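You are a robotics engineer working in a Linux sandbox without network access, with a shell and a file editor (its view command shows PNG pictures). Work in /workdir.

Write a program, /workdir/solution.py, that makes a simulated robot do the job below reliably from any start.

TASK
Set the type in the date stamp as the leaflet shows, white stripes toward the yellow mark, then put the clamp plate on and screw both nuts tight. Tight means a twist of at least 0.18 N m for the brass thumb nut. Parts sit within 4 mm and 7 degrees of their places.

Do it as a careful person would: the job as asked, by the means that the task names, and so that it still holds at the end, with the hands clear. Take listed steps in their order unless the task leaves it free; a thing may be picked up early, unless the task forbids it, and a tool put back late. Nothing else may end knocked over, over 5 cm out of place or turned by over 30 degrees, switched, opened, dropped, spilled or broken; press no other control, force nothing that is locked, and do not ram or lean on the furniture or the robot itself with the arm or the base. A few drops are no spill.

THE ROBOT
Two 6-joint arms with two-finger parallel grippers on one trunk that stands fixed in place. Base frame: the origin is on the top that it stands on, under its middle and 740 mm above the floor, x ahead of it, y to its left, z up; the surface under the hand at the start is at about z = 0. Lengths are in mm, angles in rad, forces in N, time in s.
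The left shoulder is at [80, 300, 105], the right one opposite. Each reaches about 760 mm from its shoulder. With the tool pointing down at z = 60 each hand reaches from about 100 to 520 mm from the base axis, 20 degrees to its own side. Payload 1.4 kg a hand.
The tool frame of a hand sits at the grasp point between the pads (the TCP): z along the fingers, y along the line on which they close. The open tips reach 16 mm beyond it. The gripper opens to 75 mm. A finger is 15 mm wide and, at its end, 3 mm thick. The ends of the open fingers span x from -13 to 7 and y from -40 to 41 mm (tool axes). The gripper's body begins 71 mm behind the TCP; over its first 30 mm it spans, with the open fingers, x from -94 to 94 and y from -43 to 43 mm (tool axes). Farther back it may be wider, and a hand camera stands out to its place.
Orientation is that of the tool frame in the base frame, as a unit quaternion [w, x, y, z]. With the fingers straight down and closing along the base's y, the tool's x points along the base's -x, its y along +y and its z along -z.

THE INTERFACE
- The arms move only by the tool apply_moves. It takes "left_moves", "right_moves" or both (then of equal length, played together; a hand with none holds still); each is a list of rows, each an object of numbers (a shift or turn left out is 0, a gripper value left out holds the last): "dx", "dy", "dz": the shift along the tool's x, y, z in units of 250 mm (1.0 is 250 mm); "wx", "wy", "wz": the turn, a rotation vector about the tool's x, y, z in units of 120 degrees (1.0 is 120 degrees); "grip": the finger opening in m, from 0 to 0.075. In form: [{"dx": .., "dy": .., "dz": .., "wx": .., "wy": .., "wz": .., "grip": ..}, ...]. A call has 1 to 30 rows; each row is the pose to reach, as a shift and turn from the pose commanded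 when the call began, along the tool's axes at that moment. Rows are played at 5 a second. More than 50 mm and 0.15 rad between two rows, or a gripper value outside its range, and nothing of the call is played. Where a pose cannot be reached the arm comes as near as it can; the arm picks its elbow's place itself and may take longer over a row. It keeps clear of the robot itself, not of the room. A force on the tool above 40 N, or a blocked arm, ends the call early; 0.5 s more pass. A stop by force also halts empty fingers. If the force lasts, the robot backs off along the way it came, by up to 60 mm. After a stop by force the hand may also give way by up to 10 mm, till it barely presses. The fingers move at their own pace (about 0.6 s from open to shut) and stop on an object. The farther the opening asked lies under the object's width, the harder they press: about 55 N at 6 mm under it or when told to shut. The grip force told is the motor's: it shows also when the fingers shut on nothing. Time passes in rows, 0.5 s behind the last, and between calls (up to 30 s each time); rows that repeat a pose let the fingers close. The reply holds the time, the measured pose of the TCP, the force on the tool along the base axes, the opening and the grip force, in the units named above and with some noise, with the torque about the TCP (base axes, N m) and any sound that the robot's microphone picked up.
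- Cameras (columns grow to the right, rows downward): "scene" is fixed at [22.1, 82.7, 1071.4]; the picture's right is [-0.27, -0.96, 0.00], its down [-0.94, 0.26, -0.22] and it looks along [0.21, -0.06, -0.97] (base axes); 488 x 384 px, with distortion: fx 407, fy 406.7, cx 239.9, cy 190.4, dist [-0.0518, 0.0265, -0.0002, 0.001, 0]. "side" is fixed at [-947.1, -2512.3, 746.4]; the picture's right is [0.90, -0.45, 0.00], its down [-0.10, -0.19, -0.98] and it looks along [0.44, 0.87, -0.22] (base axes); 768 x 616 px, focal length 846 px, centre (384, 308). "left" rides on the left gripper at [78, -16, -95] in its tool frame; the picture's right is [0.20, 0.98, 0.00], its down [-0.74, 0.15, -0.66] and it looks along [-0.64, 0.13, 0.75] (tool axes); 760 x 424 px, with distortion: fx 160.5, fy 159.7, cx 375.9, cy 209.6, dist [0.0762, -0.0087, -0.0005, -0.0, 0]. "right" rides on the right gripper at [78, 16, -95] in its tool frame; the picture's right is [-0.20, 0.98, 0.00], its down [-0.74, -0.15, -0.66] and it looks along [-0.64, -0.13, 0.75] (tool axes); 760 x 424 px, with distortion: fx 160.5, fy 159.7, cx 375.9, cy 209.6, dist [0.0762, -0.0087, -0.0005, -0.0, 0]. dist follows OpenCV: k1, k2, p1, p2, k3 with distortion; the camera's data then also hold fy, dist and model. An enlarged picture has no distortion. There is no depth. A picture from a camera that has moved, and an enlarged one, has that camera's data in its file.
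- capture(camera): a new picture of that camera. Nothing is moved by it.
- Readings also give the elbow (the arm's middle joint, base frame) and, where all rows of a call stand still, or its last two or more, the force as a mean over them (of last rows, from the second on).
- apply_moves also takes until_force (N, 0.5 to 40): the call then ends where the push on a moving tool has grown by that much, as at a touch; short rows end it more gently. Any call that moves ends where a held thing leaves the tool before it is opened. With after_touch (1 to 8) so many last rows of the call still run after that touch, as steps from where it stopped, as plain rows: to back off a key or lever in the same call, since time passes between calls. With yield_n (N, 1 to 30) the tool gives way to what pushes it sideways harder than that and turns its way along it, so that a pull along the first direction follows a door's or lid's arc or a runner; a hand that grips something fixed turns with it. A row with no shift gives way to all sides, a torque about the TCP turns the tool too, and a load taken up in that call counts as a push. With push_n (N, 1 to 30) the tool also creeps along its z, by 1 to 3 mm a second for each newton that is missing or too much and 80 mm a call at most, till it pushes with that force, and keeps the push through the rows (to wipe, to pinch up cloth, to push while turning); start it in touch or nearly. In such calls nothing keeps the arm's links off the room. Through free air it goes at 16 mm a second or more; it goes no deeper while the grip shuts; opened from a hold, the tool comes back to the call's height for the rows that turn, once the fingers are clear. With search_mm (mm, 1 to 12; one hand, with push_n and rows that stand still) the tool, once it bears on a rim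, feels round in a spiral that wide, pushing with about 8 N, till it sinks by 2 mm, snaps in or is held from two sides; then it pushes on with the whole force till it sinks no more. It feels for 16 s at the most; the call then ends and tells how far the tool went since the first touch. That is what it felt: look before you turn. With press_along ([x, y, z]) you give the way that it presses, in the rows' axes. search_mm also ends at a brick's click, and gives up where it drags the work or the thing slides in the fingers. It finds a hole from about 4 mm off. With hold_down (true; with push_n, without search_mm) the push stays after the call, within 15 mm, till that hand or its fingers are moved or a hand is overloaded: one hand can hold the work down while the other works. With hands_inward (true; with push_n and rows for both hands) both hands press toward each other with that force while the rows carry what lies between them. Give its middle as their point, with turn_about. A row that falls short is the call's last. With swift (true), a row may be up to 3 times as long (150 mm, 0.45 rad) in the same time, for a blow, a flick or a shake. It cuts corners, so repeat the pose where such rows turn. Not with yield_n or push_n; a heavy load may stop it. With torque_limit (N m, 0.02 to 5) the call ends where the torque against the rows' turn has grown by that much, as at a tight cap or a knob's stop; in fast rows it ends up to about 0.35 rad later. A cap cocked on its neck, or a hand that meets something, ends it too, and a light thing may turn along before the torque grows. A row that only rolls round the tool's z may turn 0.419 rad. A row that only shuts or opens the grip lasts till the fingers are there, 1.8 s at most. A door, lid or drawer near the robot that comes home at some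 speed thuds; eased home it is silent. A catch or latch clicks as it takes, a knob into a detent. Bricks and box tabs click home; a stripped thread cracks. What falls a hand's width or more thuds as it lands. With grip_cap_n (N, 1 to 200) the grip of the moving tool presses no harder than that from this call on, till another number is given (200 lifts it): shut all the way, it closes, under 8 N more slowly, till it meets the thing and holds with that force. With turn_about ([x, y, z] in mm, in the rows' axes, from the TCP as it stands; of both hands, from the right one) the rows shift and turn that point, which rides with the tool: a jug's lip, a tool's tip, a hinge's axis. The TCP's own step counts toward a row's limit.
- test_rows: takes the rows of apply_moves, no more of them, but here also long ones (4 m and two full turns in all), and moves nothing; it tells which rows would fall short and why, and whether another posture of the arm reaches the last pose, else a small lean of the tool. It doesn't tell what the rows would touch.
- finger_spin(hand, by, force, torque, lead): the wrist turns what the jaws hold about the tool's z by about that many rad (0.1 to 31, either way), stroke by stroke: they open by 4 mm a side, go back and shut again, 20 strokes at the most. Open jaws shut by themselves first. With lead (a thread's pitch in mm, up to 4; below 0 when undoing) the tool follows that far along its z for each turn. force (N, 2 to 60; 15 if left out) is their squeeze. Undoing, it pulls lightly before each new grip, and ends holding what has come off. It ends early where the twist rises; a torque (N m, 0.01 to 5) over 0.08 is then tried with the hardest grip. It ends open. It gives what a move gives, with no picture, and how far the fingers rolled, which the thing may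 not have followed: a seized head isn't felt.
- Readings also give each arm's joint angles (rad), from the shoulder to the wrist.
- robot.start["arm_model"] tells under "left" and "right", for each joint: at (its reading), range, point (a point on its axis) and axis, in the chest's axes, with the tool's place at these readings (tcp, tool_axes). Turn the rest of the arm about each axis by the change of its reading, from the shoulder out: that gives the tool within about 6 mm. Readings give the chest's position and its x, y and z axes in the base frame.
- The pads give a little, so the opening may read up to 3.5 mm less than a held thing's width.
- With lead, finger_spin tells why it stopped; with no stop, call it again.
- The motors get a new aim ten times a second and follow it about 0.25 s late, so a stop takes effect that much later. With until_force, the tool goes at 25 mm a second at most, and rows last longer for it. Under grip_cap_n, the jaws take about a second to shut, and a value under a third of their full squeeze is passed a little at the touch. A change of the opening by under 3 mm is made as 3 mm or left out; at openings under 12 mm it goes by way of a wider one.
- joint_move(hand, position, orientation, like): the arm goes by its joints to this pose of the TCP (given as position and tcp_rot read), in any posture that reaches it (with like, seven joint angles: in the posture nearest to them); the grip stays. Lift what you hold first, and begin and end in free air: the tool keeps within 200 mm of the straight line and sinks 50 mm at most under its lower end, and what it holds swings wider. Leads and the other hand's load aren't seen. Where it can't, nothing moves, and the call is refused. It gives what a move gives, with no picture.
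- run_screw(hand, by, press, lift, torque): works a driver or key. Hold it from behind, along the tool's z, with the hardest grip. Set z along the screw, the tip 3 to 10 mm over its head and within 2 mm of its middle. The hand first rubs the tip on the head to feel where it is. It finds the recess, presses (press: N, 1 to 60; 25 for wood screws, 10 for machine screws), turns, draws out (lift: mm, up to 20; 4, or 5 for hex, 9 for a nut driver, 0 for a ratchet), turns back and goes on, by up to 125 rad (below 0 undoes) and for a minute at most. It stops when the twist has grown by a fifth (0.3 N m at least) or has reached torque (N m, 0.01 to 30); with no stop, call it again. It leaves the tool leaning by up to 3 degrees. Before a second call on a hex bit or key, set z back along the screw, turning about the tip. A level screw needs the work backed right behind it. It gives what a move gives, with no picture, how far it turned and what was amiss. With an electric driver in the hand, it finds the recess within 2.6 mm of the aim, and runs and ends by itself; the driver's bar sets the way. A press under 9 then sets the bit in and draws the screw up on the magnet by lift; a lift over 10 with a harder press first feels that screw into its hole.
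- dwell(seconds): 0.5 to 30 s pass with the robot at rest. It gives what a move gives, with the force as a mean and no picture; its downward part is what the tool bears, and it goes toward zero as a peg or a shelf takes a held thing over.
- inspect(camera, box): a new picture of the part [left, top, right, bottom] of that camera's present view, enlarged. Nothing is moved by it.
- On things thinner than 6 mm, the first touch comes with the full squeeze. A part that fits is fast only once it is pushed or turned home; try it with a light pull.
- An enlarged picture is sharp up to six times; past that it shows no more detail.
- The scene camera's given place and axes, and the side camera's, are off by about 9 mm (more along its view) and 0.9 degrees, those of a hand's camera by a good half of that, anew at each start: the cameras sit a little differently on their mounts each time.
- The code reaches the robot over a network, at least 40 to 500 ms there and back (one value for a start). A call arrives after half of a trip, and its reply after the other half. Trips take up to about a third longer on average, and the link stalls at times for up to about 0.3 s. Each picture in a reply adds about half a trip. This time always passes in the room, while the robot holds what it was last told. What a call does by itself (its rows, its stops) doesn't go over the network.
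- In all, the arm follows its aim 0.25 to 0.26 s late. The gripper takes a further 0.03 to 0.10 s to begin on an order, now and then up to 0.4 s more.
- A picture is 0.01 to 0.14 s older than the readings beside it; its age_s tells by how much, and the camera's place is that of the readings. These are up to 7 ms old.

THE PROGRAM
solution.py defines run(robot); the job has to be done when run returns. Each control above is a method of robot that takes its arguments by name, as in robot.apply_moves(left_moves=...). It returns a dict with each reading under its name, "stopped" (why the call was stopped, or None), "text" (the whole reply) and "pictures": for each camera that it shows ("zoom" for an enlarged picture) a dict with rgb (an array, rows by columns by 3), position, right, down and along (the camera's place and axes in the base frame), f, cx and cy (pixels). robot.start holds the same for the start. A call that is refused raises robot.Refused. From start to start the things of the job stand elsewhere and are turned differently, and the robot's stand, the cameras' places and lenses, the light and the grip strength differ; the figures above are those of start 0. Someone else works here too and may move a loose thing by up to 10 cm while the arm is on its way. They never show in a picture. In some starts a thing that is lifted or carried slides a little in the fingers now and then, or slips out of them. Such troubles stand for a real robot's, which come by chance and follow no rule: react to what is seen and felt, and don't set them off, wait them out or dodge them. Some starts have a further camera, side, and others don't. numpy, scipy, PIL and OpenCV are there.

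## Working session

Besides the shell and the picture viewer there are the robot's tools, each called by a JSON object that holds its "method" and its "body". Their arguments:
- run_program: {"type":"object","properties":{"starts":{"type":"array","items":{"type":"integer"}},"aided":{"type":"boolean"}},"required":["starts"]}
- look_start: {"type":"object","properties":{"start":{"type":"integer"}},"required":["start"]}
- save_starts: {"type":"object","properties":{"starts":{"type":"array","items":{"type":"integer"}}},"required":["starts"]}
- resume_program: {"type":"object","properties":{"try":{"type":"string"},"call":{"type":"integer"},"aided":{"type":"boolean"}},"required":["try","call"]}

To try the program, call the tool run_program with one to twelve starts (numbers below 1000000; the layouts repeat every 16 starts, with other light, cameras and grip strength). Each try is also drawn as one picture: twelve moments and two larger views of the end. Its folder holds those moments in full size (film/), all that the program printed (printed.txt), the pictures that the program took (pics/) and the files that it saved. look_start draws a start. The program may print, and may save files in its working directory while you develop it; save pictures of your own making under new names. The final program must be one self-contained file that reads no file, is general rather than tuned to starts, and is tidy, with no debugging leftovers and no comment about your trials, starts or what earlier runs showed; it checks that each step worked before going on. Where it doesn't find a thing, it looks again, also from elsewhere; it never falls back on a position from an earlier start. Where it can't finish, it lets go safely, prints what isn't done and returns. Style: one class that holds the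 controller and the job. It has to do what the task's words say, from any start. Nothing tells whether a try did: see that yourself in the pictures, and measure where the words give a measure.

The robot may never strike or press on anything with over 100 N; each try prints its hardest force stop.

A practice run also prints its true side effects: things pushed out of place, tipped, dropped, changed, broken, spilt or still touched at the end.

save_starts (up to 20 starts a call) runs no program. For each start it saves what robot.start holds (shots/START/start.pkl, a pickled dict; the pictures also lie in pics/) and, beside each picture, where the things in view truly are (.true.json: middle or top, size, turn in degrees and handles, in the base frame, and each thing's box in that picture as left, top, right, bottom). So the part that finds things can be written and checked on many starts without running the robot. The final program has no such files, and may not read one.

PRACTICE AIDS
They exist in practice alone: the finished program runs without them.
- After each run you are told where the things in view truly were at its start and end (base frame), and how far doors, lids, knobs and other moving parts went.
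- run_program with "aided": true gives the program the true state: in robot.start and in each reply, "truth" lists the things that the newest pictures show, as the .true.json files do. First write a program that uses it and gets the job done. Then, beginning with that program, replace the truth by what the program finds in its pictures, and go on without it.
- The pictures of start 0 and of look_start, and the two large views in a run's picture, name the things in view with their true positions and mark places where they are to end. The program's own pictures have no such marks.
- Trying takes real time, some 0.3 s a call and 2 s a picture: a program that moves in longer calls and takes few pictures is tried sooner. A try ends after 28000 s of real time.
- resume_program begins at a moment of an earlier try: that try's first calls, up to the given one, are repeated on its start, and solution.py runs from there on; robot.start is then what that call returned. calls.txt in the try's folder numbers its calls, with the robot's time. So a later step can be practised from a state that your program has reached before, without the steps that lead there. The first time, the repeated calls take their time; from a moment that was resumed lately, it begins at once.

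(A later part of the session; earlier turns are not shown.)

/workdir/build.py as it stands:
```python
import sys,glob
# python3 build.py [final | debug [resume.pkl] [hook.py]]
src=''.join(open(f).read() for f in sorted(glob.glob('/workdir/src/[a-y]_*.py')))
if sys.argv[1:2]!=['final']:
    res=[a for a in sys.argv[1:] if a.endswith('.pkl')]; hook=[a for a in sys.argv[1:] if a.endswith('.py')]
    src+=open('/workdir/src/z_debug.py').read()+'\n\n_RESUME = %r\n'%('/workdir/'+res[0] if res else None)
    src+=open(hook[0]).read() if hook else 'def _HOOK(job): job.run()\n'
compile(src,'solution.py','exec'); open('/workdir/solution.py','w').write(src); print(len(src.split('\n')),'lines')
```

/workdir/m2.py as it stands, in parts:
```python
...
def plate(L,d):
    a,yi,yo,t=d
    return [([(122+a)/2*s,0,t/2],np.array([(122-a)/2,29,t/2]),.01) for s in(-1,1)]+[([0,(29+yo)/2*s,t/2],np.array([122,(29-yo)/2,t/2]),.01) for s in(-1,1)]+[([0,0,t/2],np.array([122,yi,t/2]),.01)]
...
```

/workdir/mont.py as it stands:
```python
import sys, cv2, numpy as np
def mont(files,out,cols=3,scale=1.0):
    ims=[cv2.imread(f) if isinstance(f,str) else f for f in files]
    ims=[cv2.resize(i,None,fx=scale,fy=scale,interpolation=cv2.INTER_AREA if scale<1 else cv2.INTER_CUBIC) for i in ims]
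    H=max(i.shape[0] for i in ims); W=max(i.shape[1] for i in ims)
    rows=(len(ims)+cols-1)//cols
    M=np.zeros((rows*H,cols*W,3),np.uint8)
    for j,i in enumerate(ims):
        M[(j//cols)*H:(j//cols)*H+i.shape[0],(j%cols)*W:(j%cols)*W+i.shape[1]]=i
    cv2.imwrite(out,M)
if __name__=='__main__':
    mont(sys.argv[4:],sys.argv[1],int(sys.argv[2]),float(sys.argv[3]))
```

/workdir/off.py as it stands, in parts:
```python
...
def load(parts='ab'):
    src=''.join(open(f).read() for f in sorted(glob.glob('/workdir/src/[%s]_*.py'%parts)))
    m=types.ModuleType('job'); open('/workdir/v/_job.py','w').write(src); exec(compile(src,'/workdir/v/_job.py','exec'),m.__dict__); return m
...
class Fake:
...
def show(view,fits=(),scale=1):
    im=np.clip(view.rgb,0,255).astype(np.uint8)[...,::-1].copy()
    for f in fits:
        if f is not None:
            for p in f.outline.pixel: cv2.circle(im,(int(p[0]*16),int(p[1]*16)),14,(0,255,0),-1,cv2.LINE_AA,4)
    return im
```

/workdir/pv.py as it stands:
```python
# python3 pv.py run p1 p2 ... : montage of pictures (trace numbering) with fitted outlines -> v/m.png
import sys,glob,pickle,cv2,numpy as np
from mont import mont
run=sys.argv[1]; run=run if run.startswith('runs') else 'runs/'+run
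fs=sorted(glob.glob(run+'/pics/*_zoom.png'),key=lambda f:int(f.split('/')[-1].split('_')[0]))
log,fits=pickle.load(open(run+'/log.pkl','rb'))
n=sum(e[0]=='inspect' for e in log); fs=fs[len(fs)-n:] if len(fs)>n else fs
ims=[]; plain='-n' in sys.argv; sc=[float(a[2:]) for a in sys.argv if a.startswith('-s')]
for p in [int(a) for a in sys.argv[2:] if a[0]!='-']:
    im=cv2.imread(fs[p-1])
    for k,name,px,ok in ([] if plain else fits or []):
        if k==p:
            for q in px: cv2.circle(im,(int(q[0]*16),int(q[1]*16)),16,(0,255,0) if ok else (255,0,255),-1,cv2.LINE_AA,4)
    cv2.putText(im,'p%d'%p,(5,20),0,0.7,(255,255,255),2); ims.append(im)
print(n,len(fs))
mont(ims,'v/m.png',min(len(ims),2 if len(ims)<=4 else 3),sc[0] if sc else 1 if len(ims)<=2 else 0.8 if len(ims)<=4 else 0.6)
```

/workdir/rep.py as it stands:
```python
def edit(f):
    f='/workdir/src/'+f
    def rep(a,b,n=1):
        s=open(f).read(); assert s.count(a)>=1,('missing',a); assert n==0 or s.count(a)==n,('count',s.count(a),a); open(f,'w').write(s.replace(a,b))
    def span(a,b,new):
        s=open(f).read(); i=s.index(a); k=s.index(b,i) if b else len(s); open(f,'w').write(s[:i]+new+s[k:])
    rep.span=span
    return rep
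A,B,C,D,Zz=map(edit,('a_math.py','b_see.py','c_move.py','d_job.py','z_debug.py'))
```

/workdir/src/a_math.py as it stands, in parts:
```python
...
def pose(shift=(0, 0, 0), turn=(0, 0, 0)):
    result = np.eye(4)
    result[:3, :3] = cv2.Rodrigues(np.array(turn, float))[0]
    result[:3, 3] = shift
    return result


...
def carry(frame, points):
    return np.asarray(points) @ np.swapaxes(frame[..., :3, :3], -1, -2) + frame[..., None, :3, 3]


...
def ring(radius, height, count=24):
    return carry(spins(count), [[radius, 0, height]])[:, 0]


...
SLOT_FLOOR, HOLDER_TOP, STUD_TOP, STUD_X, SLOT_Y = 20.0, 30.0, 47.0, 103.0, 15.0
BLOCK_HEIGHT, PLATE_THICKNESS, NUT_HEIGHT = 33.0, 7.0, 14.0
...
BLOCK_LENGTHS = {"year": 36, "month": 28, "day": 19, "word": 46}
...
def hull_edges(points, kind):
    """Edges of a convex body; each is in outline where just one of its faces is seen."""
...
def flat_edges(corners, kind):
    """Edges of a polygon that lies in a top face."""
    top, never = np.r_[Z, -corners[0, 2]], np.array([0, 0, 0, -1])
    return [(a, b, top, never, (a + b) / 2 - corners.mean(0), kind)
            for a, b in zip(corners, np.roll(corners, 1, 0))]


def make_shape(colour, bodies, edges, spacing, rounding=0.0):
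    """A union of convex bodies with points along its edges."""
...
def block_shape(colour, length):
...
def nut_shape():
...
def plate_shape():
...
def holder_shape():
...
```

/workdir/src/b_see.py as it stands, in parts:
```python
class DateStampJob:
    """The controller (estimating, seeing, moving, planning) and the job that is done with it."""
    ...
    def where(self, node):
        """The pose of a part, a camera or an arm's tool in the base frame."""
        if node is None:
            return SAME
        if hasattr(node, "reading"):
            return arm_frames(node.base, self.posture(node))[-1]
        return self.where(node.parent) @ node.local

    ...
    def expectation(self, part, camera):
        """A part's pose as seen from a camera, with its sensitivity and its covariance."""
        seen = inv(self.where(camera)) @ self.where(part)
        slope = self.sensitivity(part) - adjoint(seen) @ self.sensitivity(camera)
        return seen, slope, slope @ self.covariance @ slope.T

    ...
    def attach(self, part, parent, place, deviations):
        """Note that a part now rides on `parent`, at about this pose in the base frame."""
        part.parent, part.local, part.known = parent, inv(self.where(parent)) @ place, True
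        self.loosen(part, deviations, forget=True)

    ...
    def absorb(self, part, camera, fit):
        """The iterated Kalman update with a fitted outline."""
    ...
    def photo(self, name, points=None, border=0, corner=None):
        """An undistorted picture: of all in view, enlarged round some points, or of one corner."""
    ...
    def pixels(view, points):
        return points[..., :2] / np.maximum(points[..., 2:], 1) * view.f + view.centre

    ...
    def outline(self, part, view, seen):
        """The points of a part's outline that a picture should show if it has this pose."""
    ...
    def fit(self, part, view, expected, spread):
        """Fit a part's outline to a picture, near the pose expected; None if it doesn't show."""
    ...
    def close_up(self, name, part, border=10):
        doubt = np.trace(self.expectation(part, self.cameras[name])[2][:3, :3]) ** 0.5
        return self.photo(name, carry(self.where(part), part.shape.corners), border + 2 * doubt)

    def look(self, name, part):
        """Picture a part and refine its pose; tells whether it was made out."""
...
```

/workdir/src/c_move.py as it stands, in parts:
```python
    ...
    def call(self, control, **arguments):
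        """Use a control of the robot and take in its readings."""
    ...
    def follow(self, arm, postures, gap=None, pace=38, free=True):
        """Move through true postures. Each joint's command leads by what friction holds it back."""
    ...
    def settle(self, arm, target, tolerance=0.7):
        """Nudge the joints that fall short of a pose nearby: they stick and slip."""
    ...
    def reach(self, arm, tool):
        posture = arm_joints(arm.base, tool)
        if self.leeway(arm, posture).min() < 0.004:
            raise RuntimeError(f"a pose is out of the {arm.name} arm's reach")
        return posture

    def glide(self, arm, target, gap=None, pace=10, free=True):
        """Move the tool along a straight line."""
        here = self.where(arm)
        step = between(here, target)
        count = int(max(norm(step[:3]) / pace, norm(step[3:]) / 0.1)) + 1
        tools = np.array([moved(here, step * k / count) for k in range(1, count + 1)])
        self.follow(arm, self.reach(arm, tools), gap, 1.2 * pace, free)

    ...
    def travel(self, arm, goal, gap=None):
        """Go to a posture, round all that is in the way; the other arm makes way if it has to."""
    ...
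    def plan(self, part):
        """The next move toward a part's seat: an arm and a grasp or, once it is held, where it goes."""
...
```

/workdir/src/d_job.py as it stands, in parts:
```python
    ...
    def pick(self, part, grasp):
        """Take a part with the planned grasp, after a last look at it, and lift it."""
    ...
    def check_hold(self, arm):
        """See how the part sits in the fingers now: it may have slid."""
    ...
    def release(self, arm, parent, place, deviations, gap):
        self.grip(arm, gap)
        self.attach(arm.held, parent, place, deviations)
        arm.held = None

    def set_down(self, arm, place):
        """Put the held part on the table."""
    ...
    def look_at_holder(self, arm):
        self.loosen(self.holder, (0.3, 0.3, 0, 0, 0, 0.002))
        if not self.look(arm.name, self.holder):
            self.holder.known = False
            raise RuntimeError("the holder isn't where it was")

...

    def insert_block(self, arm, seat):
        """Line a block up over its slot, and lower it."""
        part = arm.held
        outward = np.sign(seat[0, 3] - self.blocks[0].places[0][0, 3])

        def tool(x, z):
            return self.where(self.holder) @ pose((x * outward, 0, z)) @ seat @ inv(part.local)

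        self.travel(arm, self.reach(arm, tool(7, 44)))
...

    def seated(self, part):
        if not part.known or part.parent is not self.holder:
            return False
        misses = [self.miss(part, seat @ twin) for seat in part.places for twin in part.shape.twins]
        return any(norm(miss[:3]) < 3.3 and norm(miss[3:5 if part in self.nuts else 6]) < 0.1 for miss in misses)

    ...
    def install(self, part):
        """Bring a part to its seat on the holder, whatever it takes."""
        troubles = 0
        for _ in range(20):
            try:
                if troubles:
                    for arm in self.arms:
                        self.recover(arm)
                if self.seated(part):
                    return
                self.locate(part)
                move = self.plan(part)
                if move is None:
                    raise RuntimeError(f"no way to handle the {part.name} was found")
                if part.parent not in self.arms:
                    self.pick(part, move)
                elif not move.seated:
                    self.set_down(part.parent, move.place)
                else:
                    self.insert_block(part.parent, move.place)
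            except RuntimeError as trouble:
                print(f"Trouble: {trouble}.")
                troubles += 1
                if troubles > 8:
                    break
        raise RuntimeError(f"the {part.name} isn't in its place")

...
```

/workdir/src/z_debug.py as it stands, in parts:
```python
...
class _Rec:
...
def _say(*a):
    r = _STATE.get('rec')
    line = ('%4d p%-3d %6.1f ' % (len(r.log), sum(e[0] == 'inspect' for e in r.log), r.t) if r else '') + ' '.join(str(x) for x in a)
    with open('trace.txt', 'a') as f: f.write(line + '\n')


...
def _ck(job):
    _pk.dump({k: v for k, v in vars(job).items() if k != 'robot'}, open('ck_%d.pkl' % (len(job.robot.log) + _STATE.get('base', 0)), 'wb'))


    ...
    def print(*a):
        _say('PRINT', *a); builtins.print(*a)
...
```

```bash
cd /workdir; ls runs/017_start0/*.pkl; python3 - <<'E'
from rep import *
D.span('    def insert_block(','    def seated(','''    def over(self, arm, seat, x=0, y=0, z=0, yaw=0):
        """The tool's pose with the held part that far off its seat, along the holder's axes."""
        return self.where(self.holder) @ pose((x, y, z)) @ seat @ pose(turn=yaw * Z) @ inv(arm.held.local)

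    def lower(self, arm, seat, heights, sweeps):
        """Lower the held part by stages; where it rests on an edge, rub it to and fro till it sinks."""
        for height in heights:
            self.glide(arm, self.over(arm, seat, z=height), pace=3, free=False)
            for sweep in [*sweeps, None]:
                miss = self.miss(arm.held, seat)
                if miss[2] < max(height, 0) + 2.2:
                    break
                if sweep is None:
                    return False
                x, y, yaw = np.array(sweep) * np.copysign(1, -miss[[0, 1, 5]] @ sweep)
                tools = [self.over(arm, seat, k * x, k * y, height, k * yaw) for k in (0, 1, -1, 0)]
                self.follow(arm, self.reach(arm, np.array(tools)), pace=1.5, free=False)
        return True

    def leave_on_holder(self, arm, seat, gap):
        part = arm.held
        self.release(arm, self.holder, self.where(self.holder) @ seat, (1, 0.5, 1, 0.02, 0.02, 0.02), gap)
        self.glide(arm, pose(42 * Z) @ self.where(arm), pace=12)
        self.look_at_holder(arm)
        self.look(arm.name, part)

    def insert_block(self, arm, seat):
        """Bring a block down beside its neighbour, move it up to it, and lower it into the slot."""
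        outward = 7 * np.sign(seat[0, 3] - self.blocks[0].places[0][0, 3])
        depth = HOLDER_TOP - SLOT_FLOOR
        self.travel(arm, self.reach(arm, self.over(arm, seat, x=outward, z=44)))
        self.look_at_holder(arm)
        self.check_hold(arm)
        self.glide(arm, self.over(arm, seat, x=outward, z=26), pace=8)
        if self.miss(arm.held, seat)[2] < 30:
            self.glide(arm, self.over(arm, seat, z=depth + 3), pace=4)
            self.look_at_holder(arm)
            self.settle(arm, self.over(arm, seat, z=depth + 3))
            if self.lower(arm, seat, (depth - 5.5, -1), [(0, 5, 0), (4, 0, 0), (0, 7, 0.04)]):
                return self.leave_on_holder(arm, seat, arm.width + 10)
        raise RuntimeError(f"the {arm.held.name} doesn't go into its slot")

    def fit_plate(self, arm, seat):
        """The plate hides the holder, so it comes in from the side that leaves the camera a view."""
        aside = arm.side * np.sign((seat @ inv(arm.held.local))[1, 1])
        self.travel(arm, self.reach(arm, self.over(arm, seat, y=40 * aside, z=45)))
        self.look_at_holder(arm)
        self.check_hold(arm)
        self.glide(arm, self.over(arm, seat, y=8 * aside, z=33), pace=8)
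        self.look(arm.name, self.holder)
        self.glide(arm, self.over(arm, seat, z=29), pace=3)
        self.settle(arm, self.over(arm, seat, z=29), 0.5)
        sweeps = [(0, 3, 0), (3, 0, 0), (0, 0, 0.025), (0, 6, 0), (6, 0, 0)]
        if not self.lower(arm, seat, (18, 11, -1), sweeps):
            raise RuntimeError("the clamp plate doesn't go down over the type and the studs")
        self.leave_on_holder(arm, seat, 72)

''')
D('''                else:
                    self.insert_block(part.parent, move.place)''','''                elif part is self.plate:
                    self.fit_plate(part.parent, move.place)
                else:
                    self.insert_block(part.parent, move.place)''')
E
cat > hooks/h4.py <<'E'
def _HOOK(job):
    self=job; part=self.plate; arm=part.parent; seat=self.plan(part).place
    self.leave_on_holder(arm,seat,72); _say('seated',self.seated(part))
    _ck(job)
    part=self.nuts[0]
    while True:
        move=self.plan(part)
        if part.parent is None: self.pick(part,move)
        elif move.seated: break
        else: self.set_down(part.parent,move.place)
    arm=part.parent; seat=move.place
    self.travel(arm,self.reach(arm,self.over(arm,seat,z=42)))
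    self.look_at_holder(arm); self.look(arm.name,self.plate); self.check_hold(arm)
    self.photo(arm.name,carry(self.where(self.holder)@seat,part.shape.corners),10)
    self.glide(arm,self.over(arm,seat,z=14),pace=5)
    self.look(arm.name,self.plate); self.settle(arm,self.over(arm,seat,z=14),0.5); self.miss(part,seat); _say('miss',self.miss(part,seat))
    _ck(job)
    for z in (10,7,4):
        self.glide(arm,self.over(arm,seat,z=z),pace=3,free=False); _say('miss',z,self.miss(part,seat))
    self.check_hold(arm); _say('miss',self.miss(part,seat))
    for k in range(3):
        r=self.call('finger_spin',hand=arm.name,by=12,lead=1.0,torque=0.3,force=15); _say('SPIN',r['text'].replace('\n',' | '))
        _say('miss',self.miss(part,seat)); self.close_up(arm.name,part)
E
python3 build.py debug runs/017_start0/ck_427.pkl hooks/h4.py
```

```text
runs/017_start0/ck_382.pkl
runs/017_start0/ck_394.pkl
runs/017_start0/ck_405.pkl
runs/017_start0/ck_417.pkl
runs/017_start0/ck_427.pkl
runs/017_start0/log.pkl
1642 lines
```

{"method": "resume_program", "body": {"try": "017_start0", "call": 427}}

```text
start 0: the program ran to its end; ended at 546 s after 12 calls; force stops 0; side effects: stamp nut0 is still touched; picture: runs/018_start0/film.png
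truly, at the start (base frame, mm): type holder middle [228.0, -118.0, 24.0], turned 6.0 degrees; red word block middle [346.0, 195.0, 17.0], turned -168.0 degrees; red day block middle [154.0, -296.0, 17.0], turned -116.0 degrees; red month block middle [467.0, 222.0, 17.0], turned -11.0 degrees; red year block middle [442.0, -394.0, 17.0], turned 132.0 degrees; blue word block middle [388.0, -358.0, 17.0], turned 81.0 degrees; blue day block middle [137.0, -32.0, 17.0], turned 34.0 degrees; blue month block middle [208.0, -363.0, 17.0], turned -119.0 degrees; blue year block middle [339.0, 28.0, 17.0], turned -135.0 degrees; clamp plate middle [427.0, -133.0, 4.0], turned -85.0 degrees; brass thumb nut middle [239.0, -22.0, 7.0], turned 37.0 degrees; brass thumb nut middle [299.0, -377.0, 7.0], turned 62.0 degrees; date stamp leaflet middle [603.0, -245.0, 133.0], turned -89.0 degrees
truly, at the end (base frame, mm): type holder middle [228.0, -118.0, 24.0], turned 6.0 degrees; red word block middle [267.0, -99.0, 37.0], turned 6.0 degrees; red day block middle [235.0, -102.0, 37.0], turned 6.0 degrees; red month block middle [212.0, -105.0, 37.0], turned 6.0 degrees; red year block middle [180.0, -108.0, 37.0], turned 6.0 degrees; blue word block middle [270.0, -129.0, 37.0], turned 6.0 degrees; blue day block middle [238.0, -132.0, 37.0], turned 6.0 degrees; blue month block middle [215.0, -135.0, 37.0], turned 6.0 degrees; blue year block middle [183.0, -138.0, 37.0], turned 6.0 degrees; clamp plate middle [229.0, -118.0, 34.0], turned -175.0 degrees; brass thumb nut middle [240.0, -22.0, 49.0], turned 37.0 degrees; brass thumb nut middle [299.0, -377.0, 7.0], turned 62.0 degrees; date stamp leaflet middle [603.0, -245.0, 133.0], turned -89.0 degrees
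 line 1609, in run
    _HOOK(job)
    ~~~~~^^^^^
  File "solution.py", line 1626, in _HOOK
    if part.parent is None: self.pick(part,move)
                            ~~~~~~~~~^^^^^^^^^^^
  File "solution.py", line 1555, in f
    r = orig(self, *a, **k)
  File "solution.py", line 1347, in pick
    self.check_hold(arm)
    ~~~~~~~~~~~~~~~^^^^^
  File "solution.py", line 1555, in f
    r = orig(self, *a, **k)
  File "solution.py", line 1369, in check_hold
    raise RuntimeError(f"the {part.name} isn't in the fingers as it should be")
RuntimeError: the nut 1 isn't in the fingers as it should be

sim 546 s, wall 15 s, 12 calls
```

```bash
cd /workdir; cat > tr.sh <<'E'
#!/bin/bash
# tr.sh run [from [to]] : compact trace
awk -v a=${2:-0} -v b=${3:-99999} '$1+0>=a && $1+0<=b' runs/$1/trace.txt | grep -v "^  File\|^    \S\|^ *[~^]\| END " | sed -E -e 's/follow (.)[a-z]* /\1 /' -e 's/mrad.*gap/gap/' -e 's/ +/ /g' -e 's/ block//' | cut -c1-${W:-170}
E
chmod +x tr.sh; W=900 ./tr.sh 018_start0
```

```text
 0 p0 0.0 plan clamp plate {'seated': np.True_, 'place': array([ 0., 0., 30., 0., 0., 180.])}
 1 p0 531.0 grip right 72 72.5
 2 p0 532.6 r [ 230.4 -111.9 91.3] err [ 0.3 -0.1 0.2] gap 72.5 F [-0.5, -0.2, -3.3]
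 3 p1 532.6 fit holder right sup 1.00 share 0.13 surp 4.5 [-1.5 -1.5 -3.2 -0.4 0.6 -0.4]
 3 p1 532.6 look right holder True [ 228.7 -112.3 0.5 -0.3 0.1 7.8] facing 12.0
 4 p2 532.6 fit clamp plate right sup 0.87 share 0.59 surp 11.1 [-3.3 -1.1 3.3 -0.4 0.2 -0.1]
 4 p2 532.6 look right clamp plate True [ 0.8 0.6 31.9 0.3 -0.4 179.7] facing 0
 4 p2 532.6 miss clamp plate [ 0.83 0.65 1.89 0.23 0.22 -0.26]
 4 p2 532.6 seated True
 4 p2 532.6 plan nut 1 ('right', array([ -0. , -0. , 19. , -173.9, 46.6, 0. ]), 26)
 4 p2 532.6 > pick nut 1
 5 p2 538.8 r [233.6 -13.6 60.7] err [-2.9 2.7 -0.7] gap 42.6 F [1.3, 2.7, 2.1]
 6 p3 538.8 fit nut 1 right sup 0.63 share 1.00 surp 1.0 [-1.1 2.4 2.4 0.1 -0. -0. ]
 6 p3 538.8 fit nut 1 right sup 0.25 share 1.00 surp 3.6 [ 7.4 0.4 -6. -3.2 -0. -0. ]
 6 p3 538.8 identify brass [235. -16. 12.] None None None
 6 p3 538.8 fit nut 1 right sup 0.63 share 1.00 surp 2.2 [-1.8 1.1 2.2 0.3 -0.1 0.3]
 6 p3 538.8 look right nut 1 True [236.4 -16.4 0.5 0. 0. -0. ] facing 0
 7 p3 540.7 r [234.8 -14.5 28.2] err [-1.6 1.9 -0.3] gap 42.6 F [1.2, 0.4, 1.5]
 8 p3 541.9 r [236.6 -15.8 20.9] err [0.2 0.6 1.4] gap 42.6 F [0.2, 0.0, 1.4]
 9 p3 543.1 grip right 0 24.4
 10 p3 544.3 r [236.6 -16.9 26.4] err [ 0.2 -0.5 -1.1] gap 24.4 F [-0.2, 0.4, -2.3]
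 11 p3 545.7 r [237.5 -16.1 60.9] err [ 1.1 0.3 -0.6] gap 24.4 F [-1.8, -2.5, -3.3]
 12 p4 545.7 fit nut 1 right sup 0.54 share 0.50 surp 1.0 [ 1.2 -0.5 -0.8 -0. -0.1 0. ]
 12 p4 545.7 fit nut 1 right sup 0.15 share 0.74 surp 8.3 [ 2.2 -2.6 -8.5 3.9 6.1 -0. ]
 12 p4 545.7 Traceback (most recent call last):
RuntimeError: the nut 1 isn't in the fingers as it should be

 12 p4 545.7 PRINT line 1609, in run
RuntimeError: the nut 1 isn't in the fingers as it should be
```

```bash
cd /workdir; python3 pv.py 018_start0 1 2 3 4 -s1
```

```text
4 4
```

View /workdir/v/m.png

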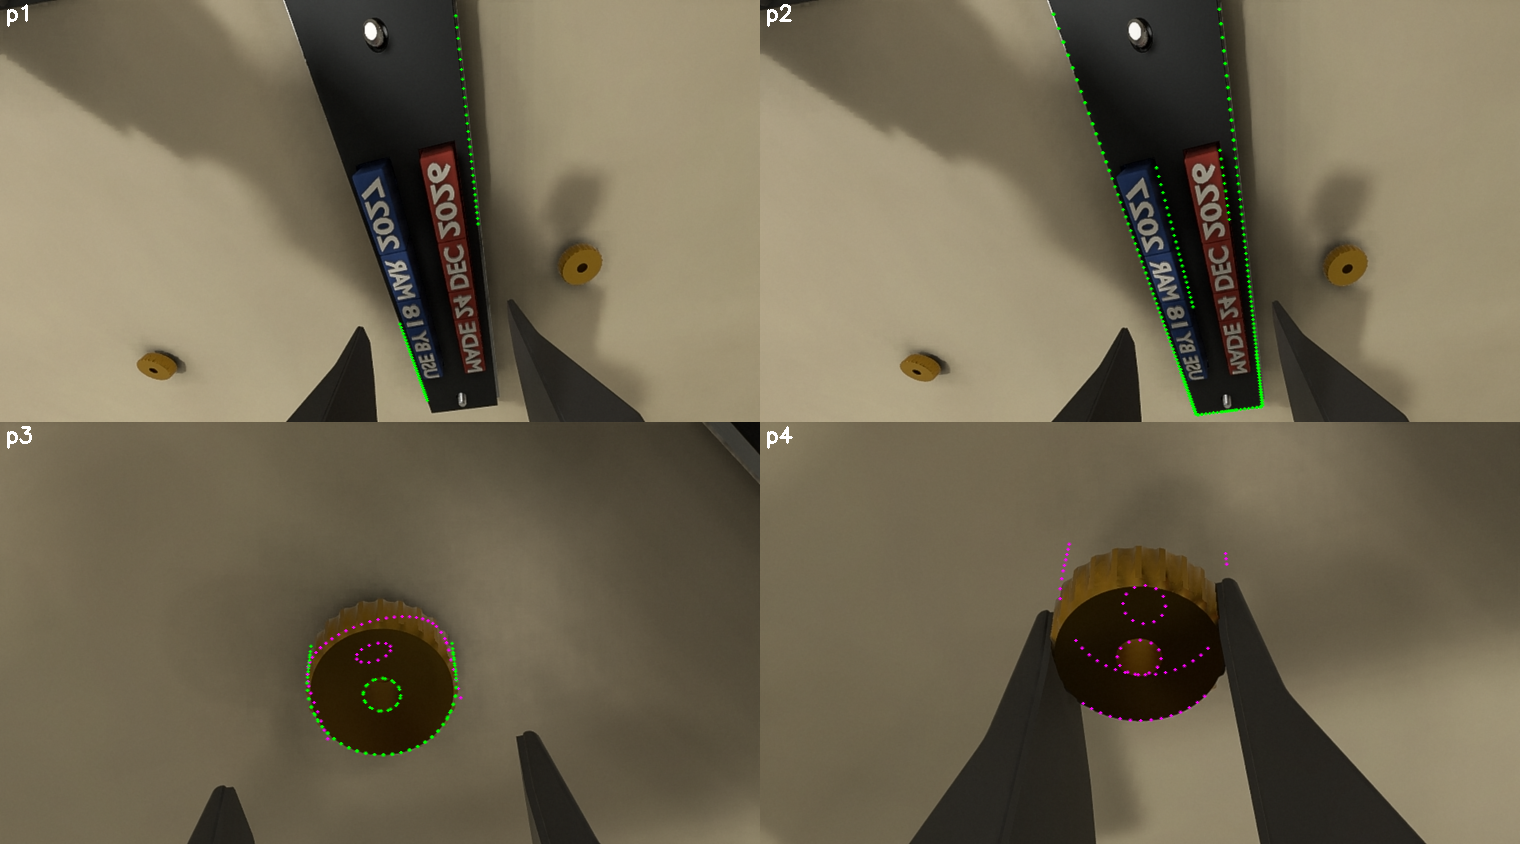

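```bash
cd /workdir; python3 - <<'E'
from rep import *
A('''"hollow": ((-0.33, -0.33, -0.33), 0.07), "rim": ((0.33, 0.33, 0.33), 0.1)}''','''"hollow": ((-0.33, -0.33, -0.33), 0.07), "rim": ((0.33, 0.33, 0.33), 0.1),
              "crease": ((0.33, 0.33, 0.33), 0.1)}''')
A('''    edges = [e for e in hull_edges(body, "brass") if e[0][2] + e[1][2] > 0]
    edges += flat_edges(ring(3.3, NUT_HEIGHT, 12), "hollow")
''','''    edges = hull_edges(body, "brass") + flat_edges(ring(3.3, NUT_HEIGHT, 12), "crease")
    edges += flat_edges(ring(12.3, NUT_HEIGHT), "crease")
''')
B('''            if kind == "rim":
                strength[rows] = np.hypot(strength[rows], drop[rows] @ (-0.9, 0, 1.1) / 0.05)
''','''            if kind == "rim":
                strength[rows] = np.hypot(strength[rows], drop[rows] @ (-0.9, 0, 1.1) / 0.05)
            if kind == "crease":
                strength[rows] = abs(strength[rows])
''')
B('''                      support=np.average((score > 0) & (abs(error) < 1.5 * width), weights=outline.weight),
''','''                      support=np.average((score > 0) & (abs(error) < 1.5 * width),
                                         weights=outline.weight * np.where(outline.kind == "crease", 0.1, 1)),
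''')
E
cat > rf.py <<'E'
# refit helpers on stored pictures
from off import *
J=load('abcd')
def pics(run):
    fs=sorted(glob.glob(f'runs/{run}/pics/*_zoom.png'),key=lambda f:int(f.split('/')[-1].split('_')[0]))
    log,fits=pickle.load(open(f'runs/{run}/log.pkl','rb')); ins=[e for e in log if e[0]=='inspect']
    return [(f,e[1]['camera'],e[2]['pictures']['zoom']) for f,e in zip(fs[len(fs)-len(ins):],ins)]
def job(ck):
    j=J.DateStampJob.__new__(J.DateStampJob); vars(j).update(pickle.load(open(ck,'rb'))); j.robot=Fake(None)
    for p in j.parts: p.shape=(J.block_shape(p.shape.colour,J.BLOCK_LENGTHS[p.name.split()[1]]) if 'block' in p.name else J.nut_shape() if 'nut' in p.name else J.plate_shape() if 'plate' in p.name else J.holder_shape())
    return j
def view(j,run,p):
    f,cam,z=pics(run)[p-1]; j.robot.next=dict(z,rgb=cv2.imread(f)[...,::-1]); return j.photo(cam)
def p6(M):
    from scipy.spatial.transform import Rotation
    return np.r_[M[:3,3],np.degrees(Rotation.from_matrix(M[:3,:3]).as_rotvec())].round(2)
E
ls runs/018_start0/*.pkl; python3 - <<'E'
from rf import *
from mont import mont
j=job(glob.glob('runs/018_start0/ck_*.pkl')[0]); ims=[]; arm=j.arms[1]; n=j.nuts[0]; arm.gap=42.6
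v=view(j,'018_start0',3); s,_,sp=j.expectation(n,v.camera); f=j.fit(n,v,s,sp); print(f.support,f.share,f.surprise,p6(np.linalg.inv(s)@f.seen)); ims.append(show(v,[f])); j.absorb(n,v.camera,f); print(p6(n.local))
v=view(j,'018_start0',4); arm.gap=24.4; j.attach(n,arm,j.where(arm)@J.pose((0,0,19))@J.DOWN,(1.5,.5,1.5,.01,.03,.01))
s,_,sp=j.expectation(n,v.camera); f=j.fit(n,v,s,sp); print(f.support,f.share,f.surprise,p6(np.linalg.inv(s)@f.seen)); ims.append(show(v,[f]))
# plate holes / thickness
j=job('runs/015_start0/ck_362.pkl'); j.arms[1].gap=73.6; v=view(j,'016_start0',1)
for t in (6,7,8,9):
    J.PLATE_THICKNESS=t; j.plate.shape=J.plate_shape(); s,_,sp=j.expectation(j.plate,v.camera); f=j.fit(j.plate,v,s,sp*4); print(t,round(f.support,3),p6(np.linalg.inv(s)@f.seen))
J.PLATE_THICKNESS=8; j.plate.shape=J.plate_shape(); f=j.fit(j.plate,v,s,sp*4); im=show(v,[f])
for x in (-103,103):
  for z in (0,8):
    for p in j.pixels(v,J.carry(f.seen,J.ring(4,z)+[x,0,0])): cv2.circle(im,(int(p[0]*16),int(p[1]*16)),6,(0,0,255),-1,cv2.LINE_AA,4)
ims.append(cv2.resize(im[0:211,200:580],None,fx=2,fy=2)); ims.append(cv2.resize(im[316:422,370:560],None,fx=4,fy=4))
mont(ims,'v/m.png',2,1)
E
```

```text
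runs/018_start0/ck_431.pkl
runs/018_start0/log.pkl
0.5411764705882355 1.0 3.2376566200262245 [-1.99  1.3   1.9   0.28  0.02  0.24]
[236.34 -16.4    0.52   0.04   0.06  -0.  ]
0.47916666666666713 0.639344262295082 0.9294921766532042 [-1.33 -0.12 -0.51  0.04 -0.24  0.  ]
6 0.835 [ 0.3  -0.4   2.67  0.15 -0.07 -0.06]
7 0.813 [ 0.21 -0.4   1.77  0.12 -0.1  -0.06]
8 0.758 [ 0.26 -0.42  0.76  0.02 -0.1  -0.06]
9 0.684 [ 0.28 -0.44 -0.24 -0.08 -0.11 -0.06]
```

View /workdir/v/m.png

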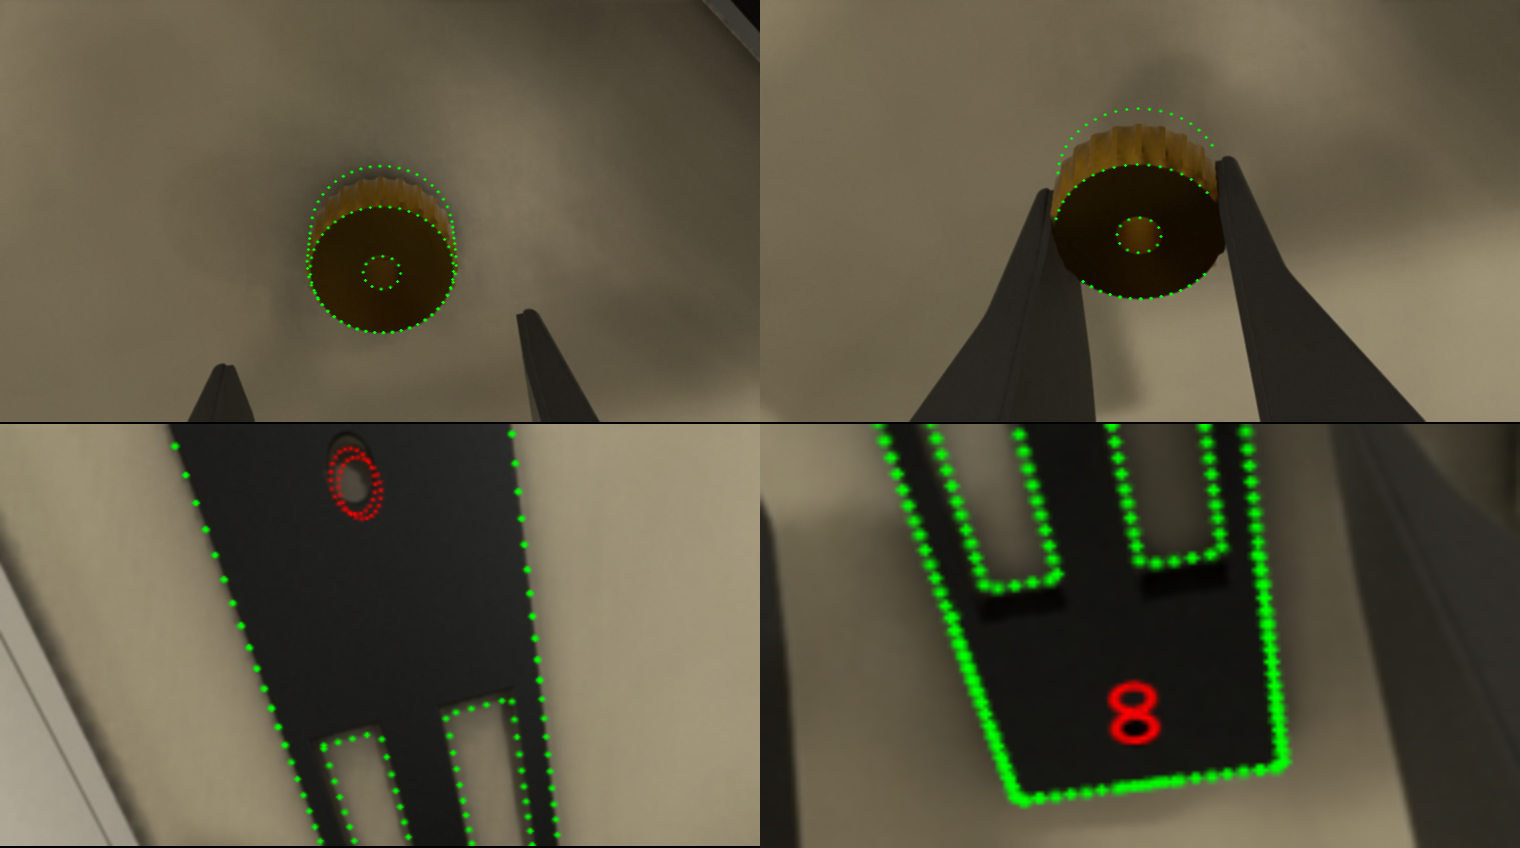

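```bash
cd /workdir; python3 - <<'E'
from rf import *
from mont import mont
ims=[]
# nut disc height
j=job(glob.glob('runs/018_start0/ck_*.pkl')[0]); arm=j.arms[1]; n=j.nuts[0]; arm.gap=42.6
v=view(j,'018_start0',3)
def nut(z0,r):
    body=np.vstack([J.ring(r,z0),J.ring(r,14)])
    e=J.hull_edges(body,'brass')+J.flat_edges(J.ring(3.3,14,12),'crease')+J.flat_edges(J.ring(12.3,14),'crease')
    return J.make_shape('brass',[body],e,2)
for z0 in (3,4,5):
  for r in (12.3,12.6,12.9):
    n.shape=nut(z0,r); s,_,sp=j.expectation(n,v.camera); f=j.fit(n,v,s,sp); print(z0,r,round(f.support,2),p6(np.linalg.inv(s)@f.seen))
# studs
j=job('runs/012_start0/ck_141.pkl'); P=pics('012_start0'); k=0
for p in range(49,137):
    if P[p-1][1]=='scene': continue
    cks=sorted(int(f.split('_')[-1][:-4]) for f in glob.glob('runs/012_start0/ck_*.pkl'))
    v=view(j,'012_start0',p)
    if v.f>500: continue
    s,_,sp=j.expectation(j.holder,v.camera)
    for x in (-1,1):
        c=J.carry(s,[[x*104,0,47]])[0]; px=j.pixels(v,c)
        if c[2]>20 and np.linalg.norm(c)<170 and (px>30).all() and (px<v.size-30).all() and k<12:
            f=j.fit(j.holder,v,s,sp*3)
            if f is None or f.support<0.85 or f.share<0.4: continue
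            im=show(v); c0=px.astype(int); im=cv2.resize(im[c0[1]-30:c0[1]+30,c0[0]-30:c0[0]+30],None,fx=6,fy=6,interpolation=cv2.INTER_CUBIC)
            for X,col in ((103,(0,0,255)),(105,(0,255,0))):
              for z,r in((47,1.8),(30,3)):
                for q in (j.pixels(v,J.carry(f.seen,J.ring(r,z,12)+[x*X,0,0]))-c0+30+0.5)*6-0.5: cv2.circle(im,(int(q[0]),int(q[1])),1,col,-1)
            cv2.putText(im,'p%d %d'%(p,x),(3,15),0,.5,(255,255,255)); ims.append(im); k+=1
mont(ims,'v/m.png',4,1)
E
```

```text
3 12.3 0.5 [-2.06  1.36  1.76  0.29  0.05  0.24]
3 12.6 0.54 [-2.11  1.39  1.59  0.25  0.05  0.26]
3 12.9 0.33 [-2.05  1.36  1.74  0.28  0.04  0.24]
4 12.3 0.51 [-2.06  1.36  1.76  0.29  0.05  0.24]
4 12.6 0.56 [-2.09  1.38  1.6   0.25  0.03  0.26]
4 12.9 0.36 [-2.1   1.39  1.66  0.29  0.07  0.25]
5 12.3 0.51 [-2.06  1.36  1.76  0.29  0.05  0.24]
5 12.6 0.55 [-2.09  1.38  1.62  0.25  0.04  0.26]
5 12.9 0.35 [-2.04  1.35  1.76  0.28  0.04  0.24]
```

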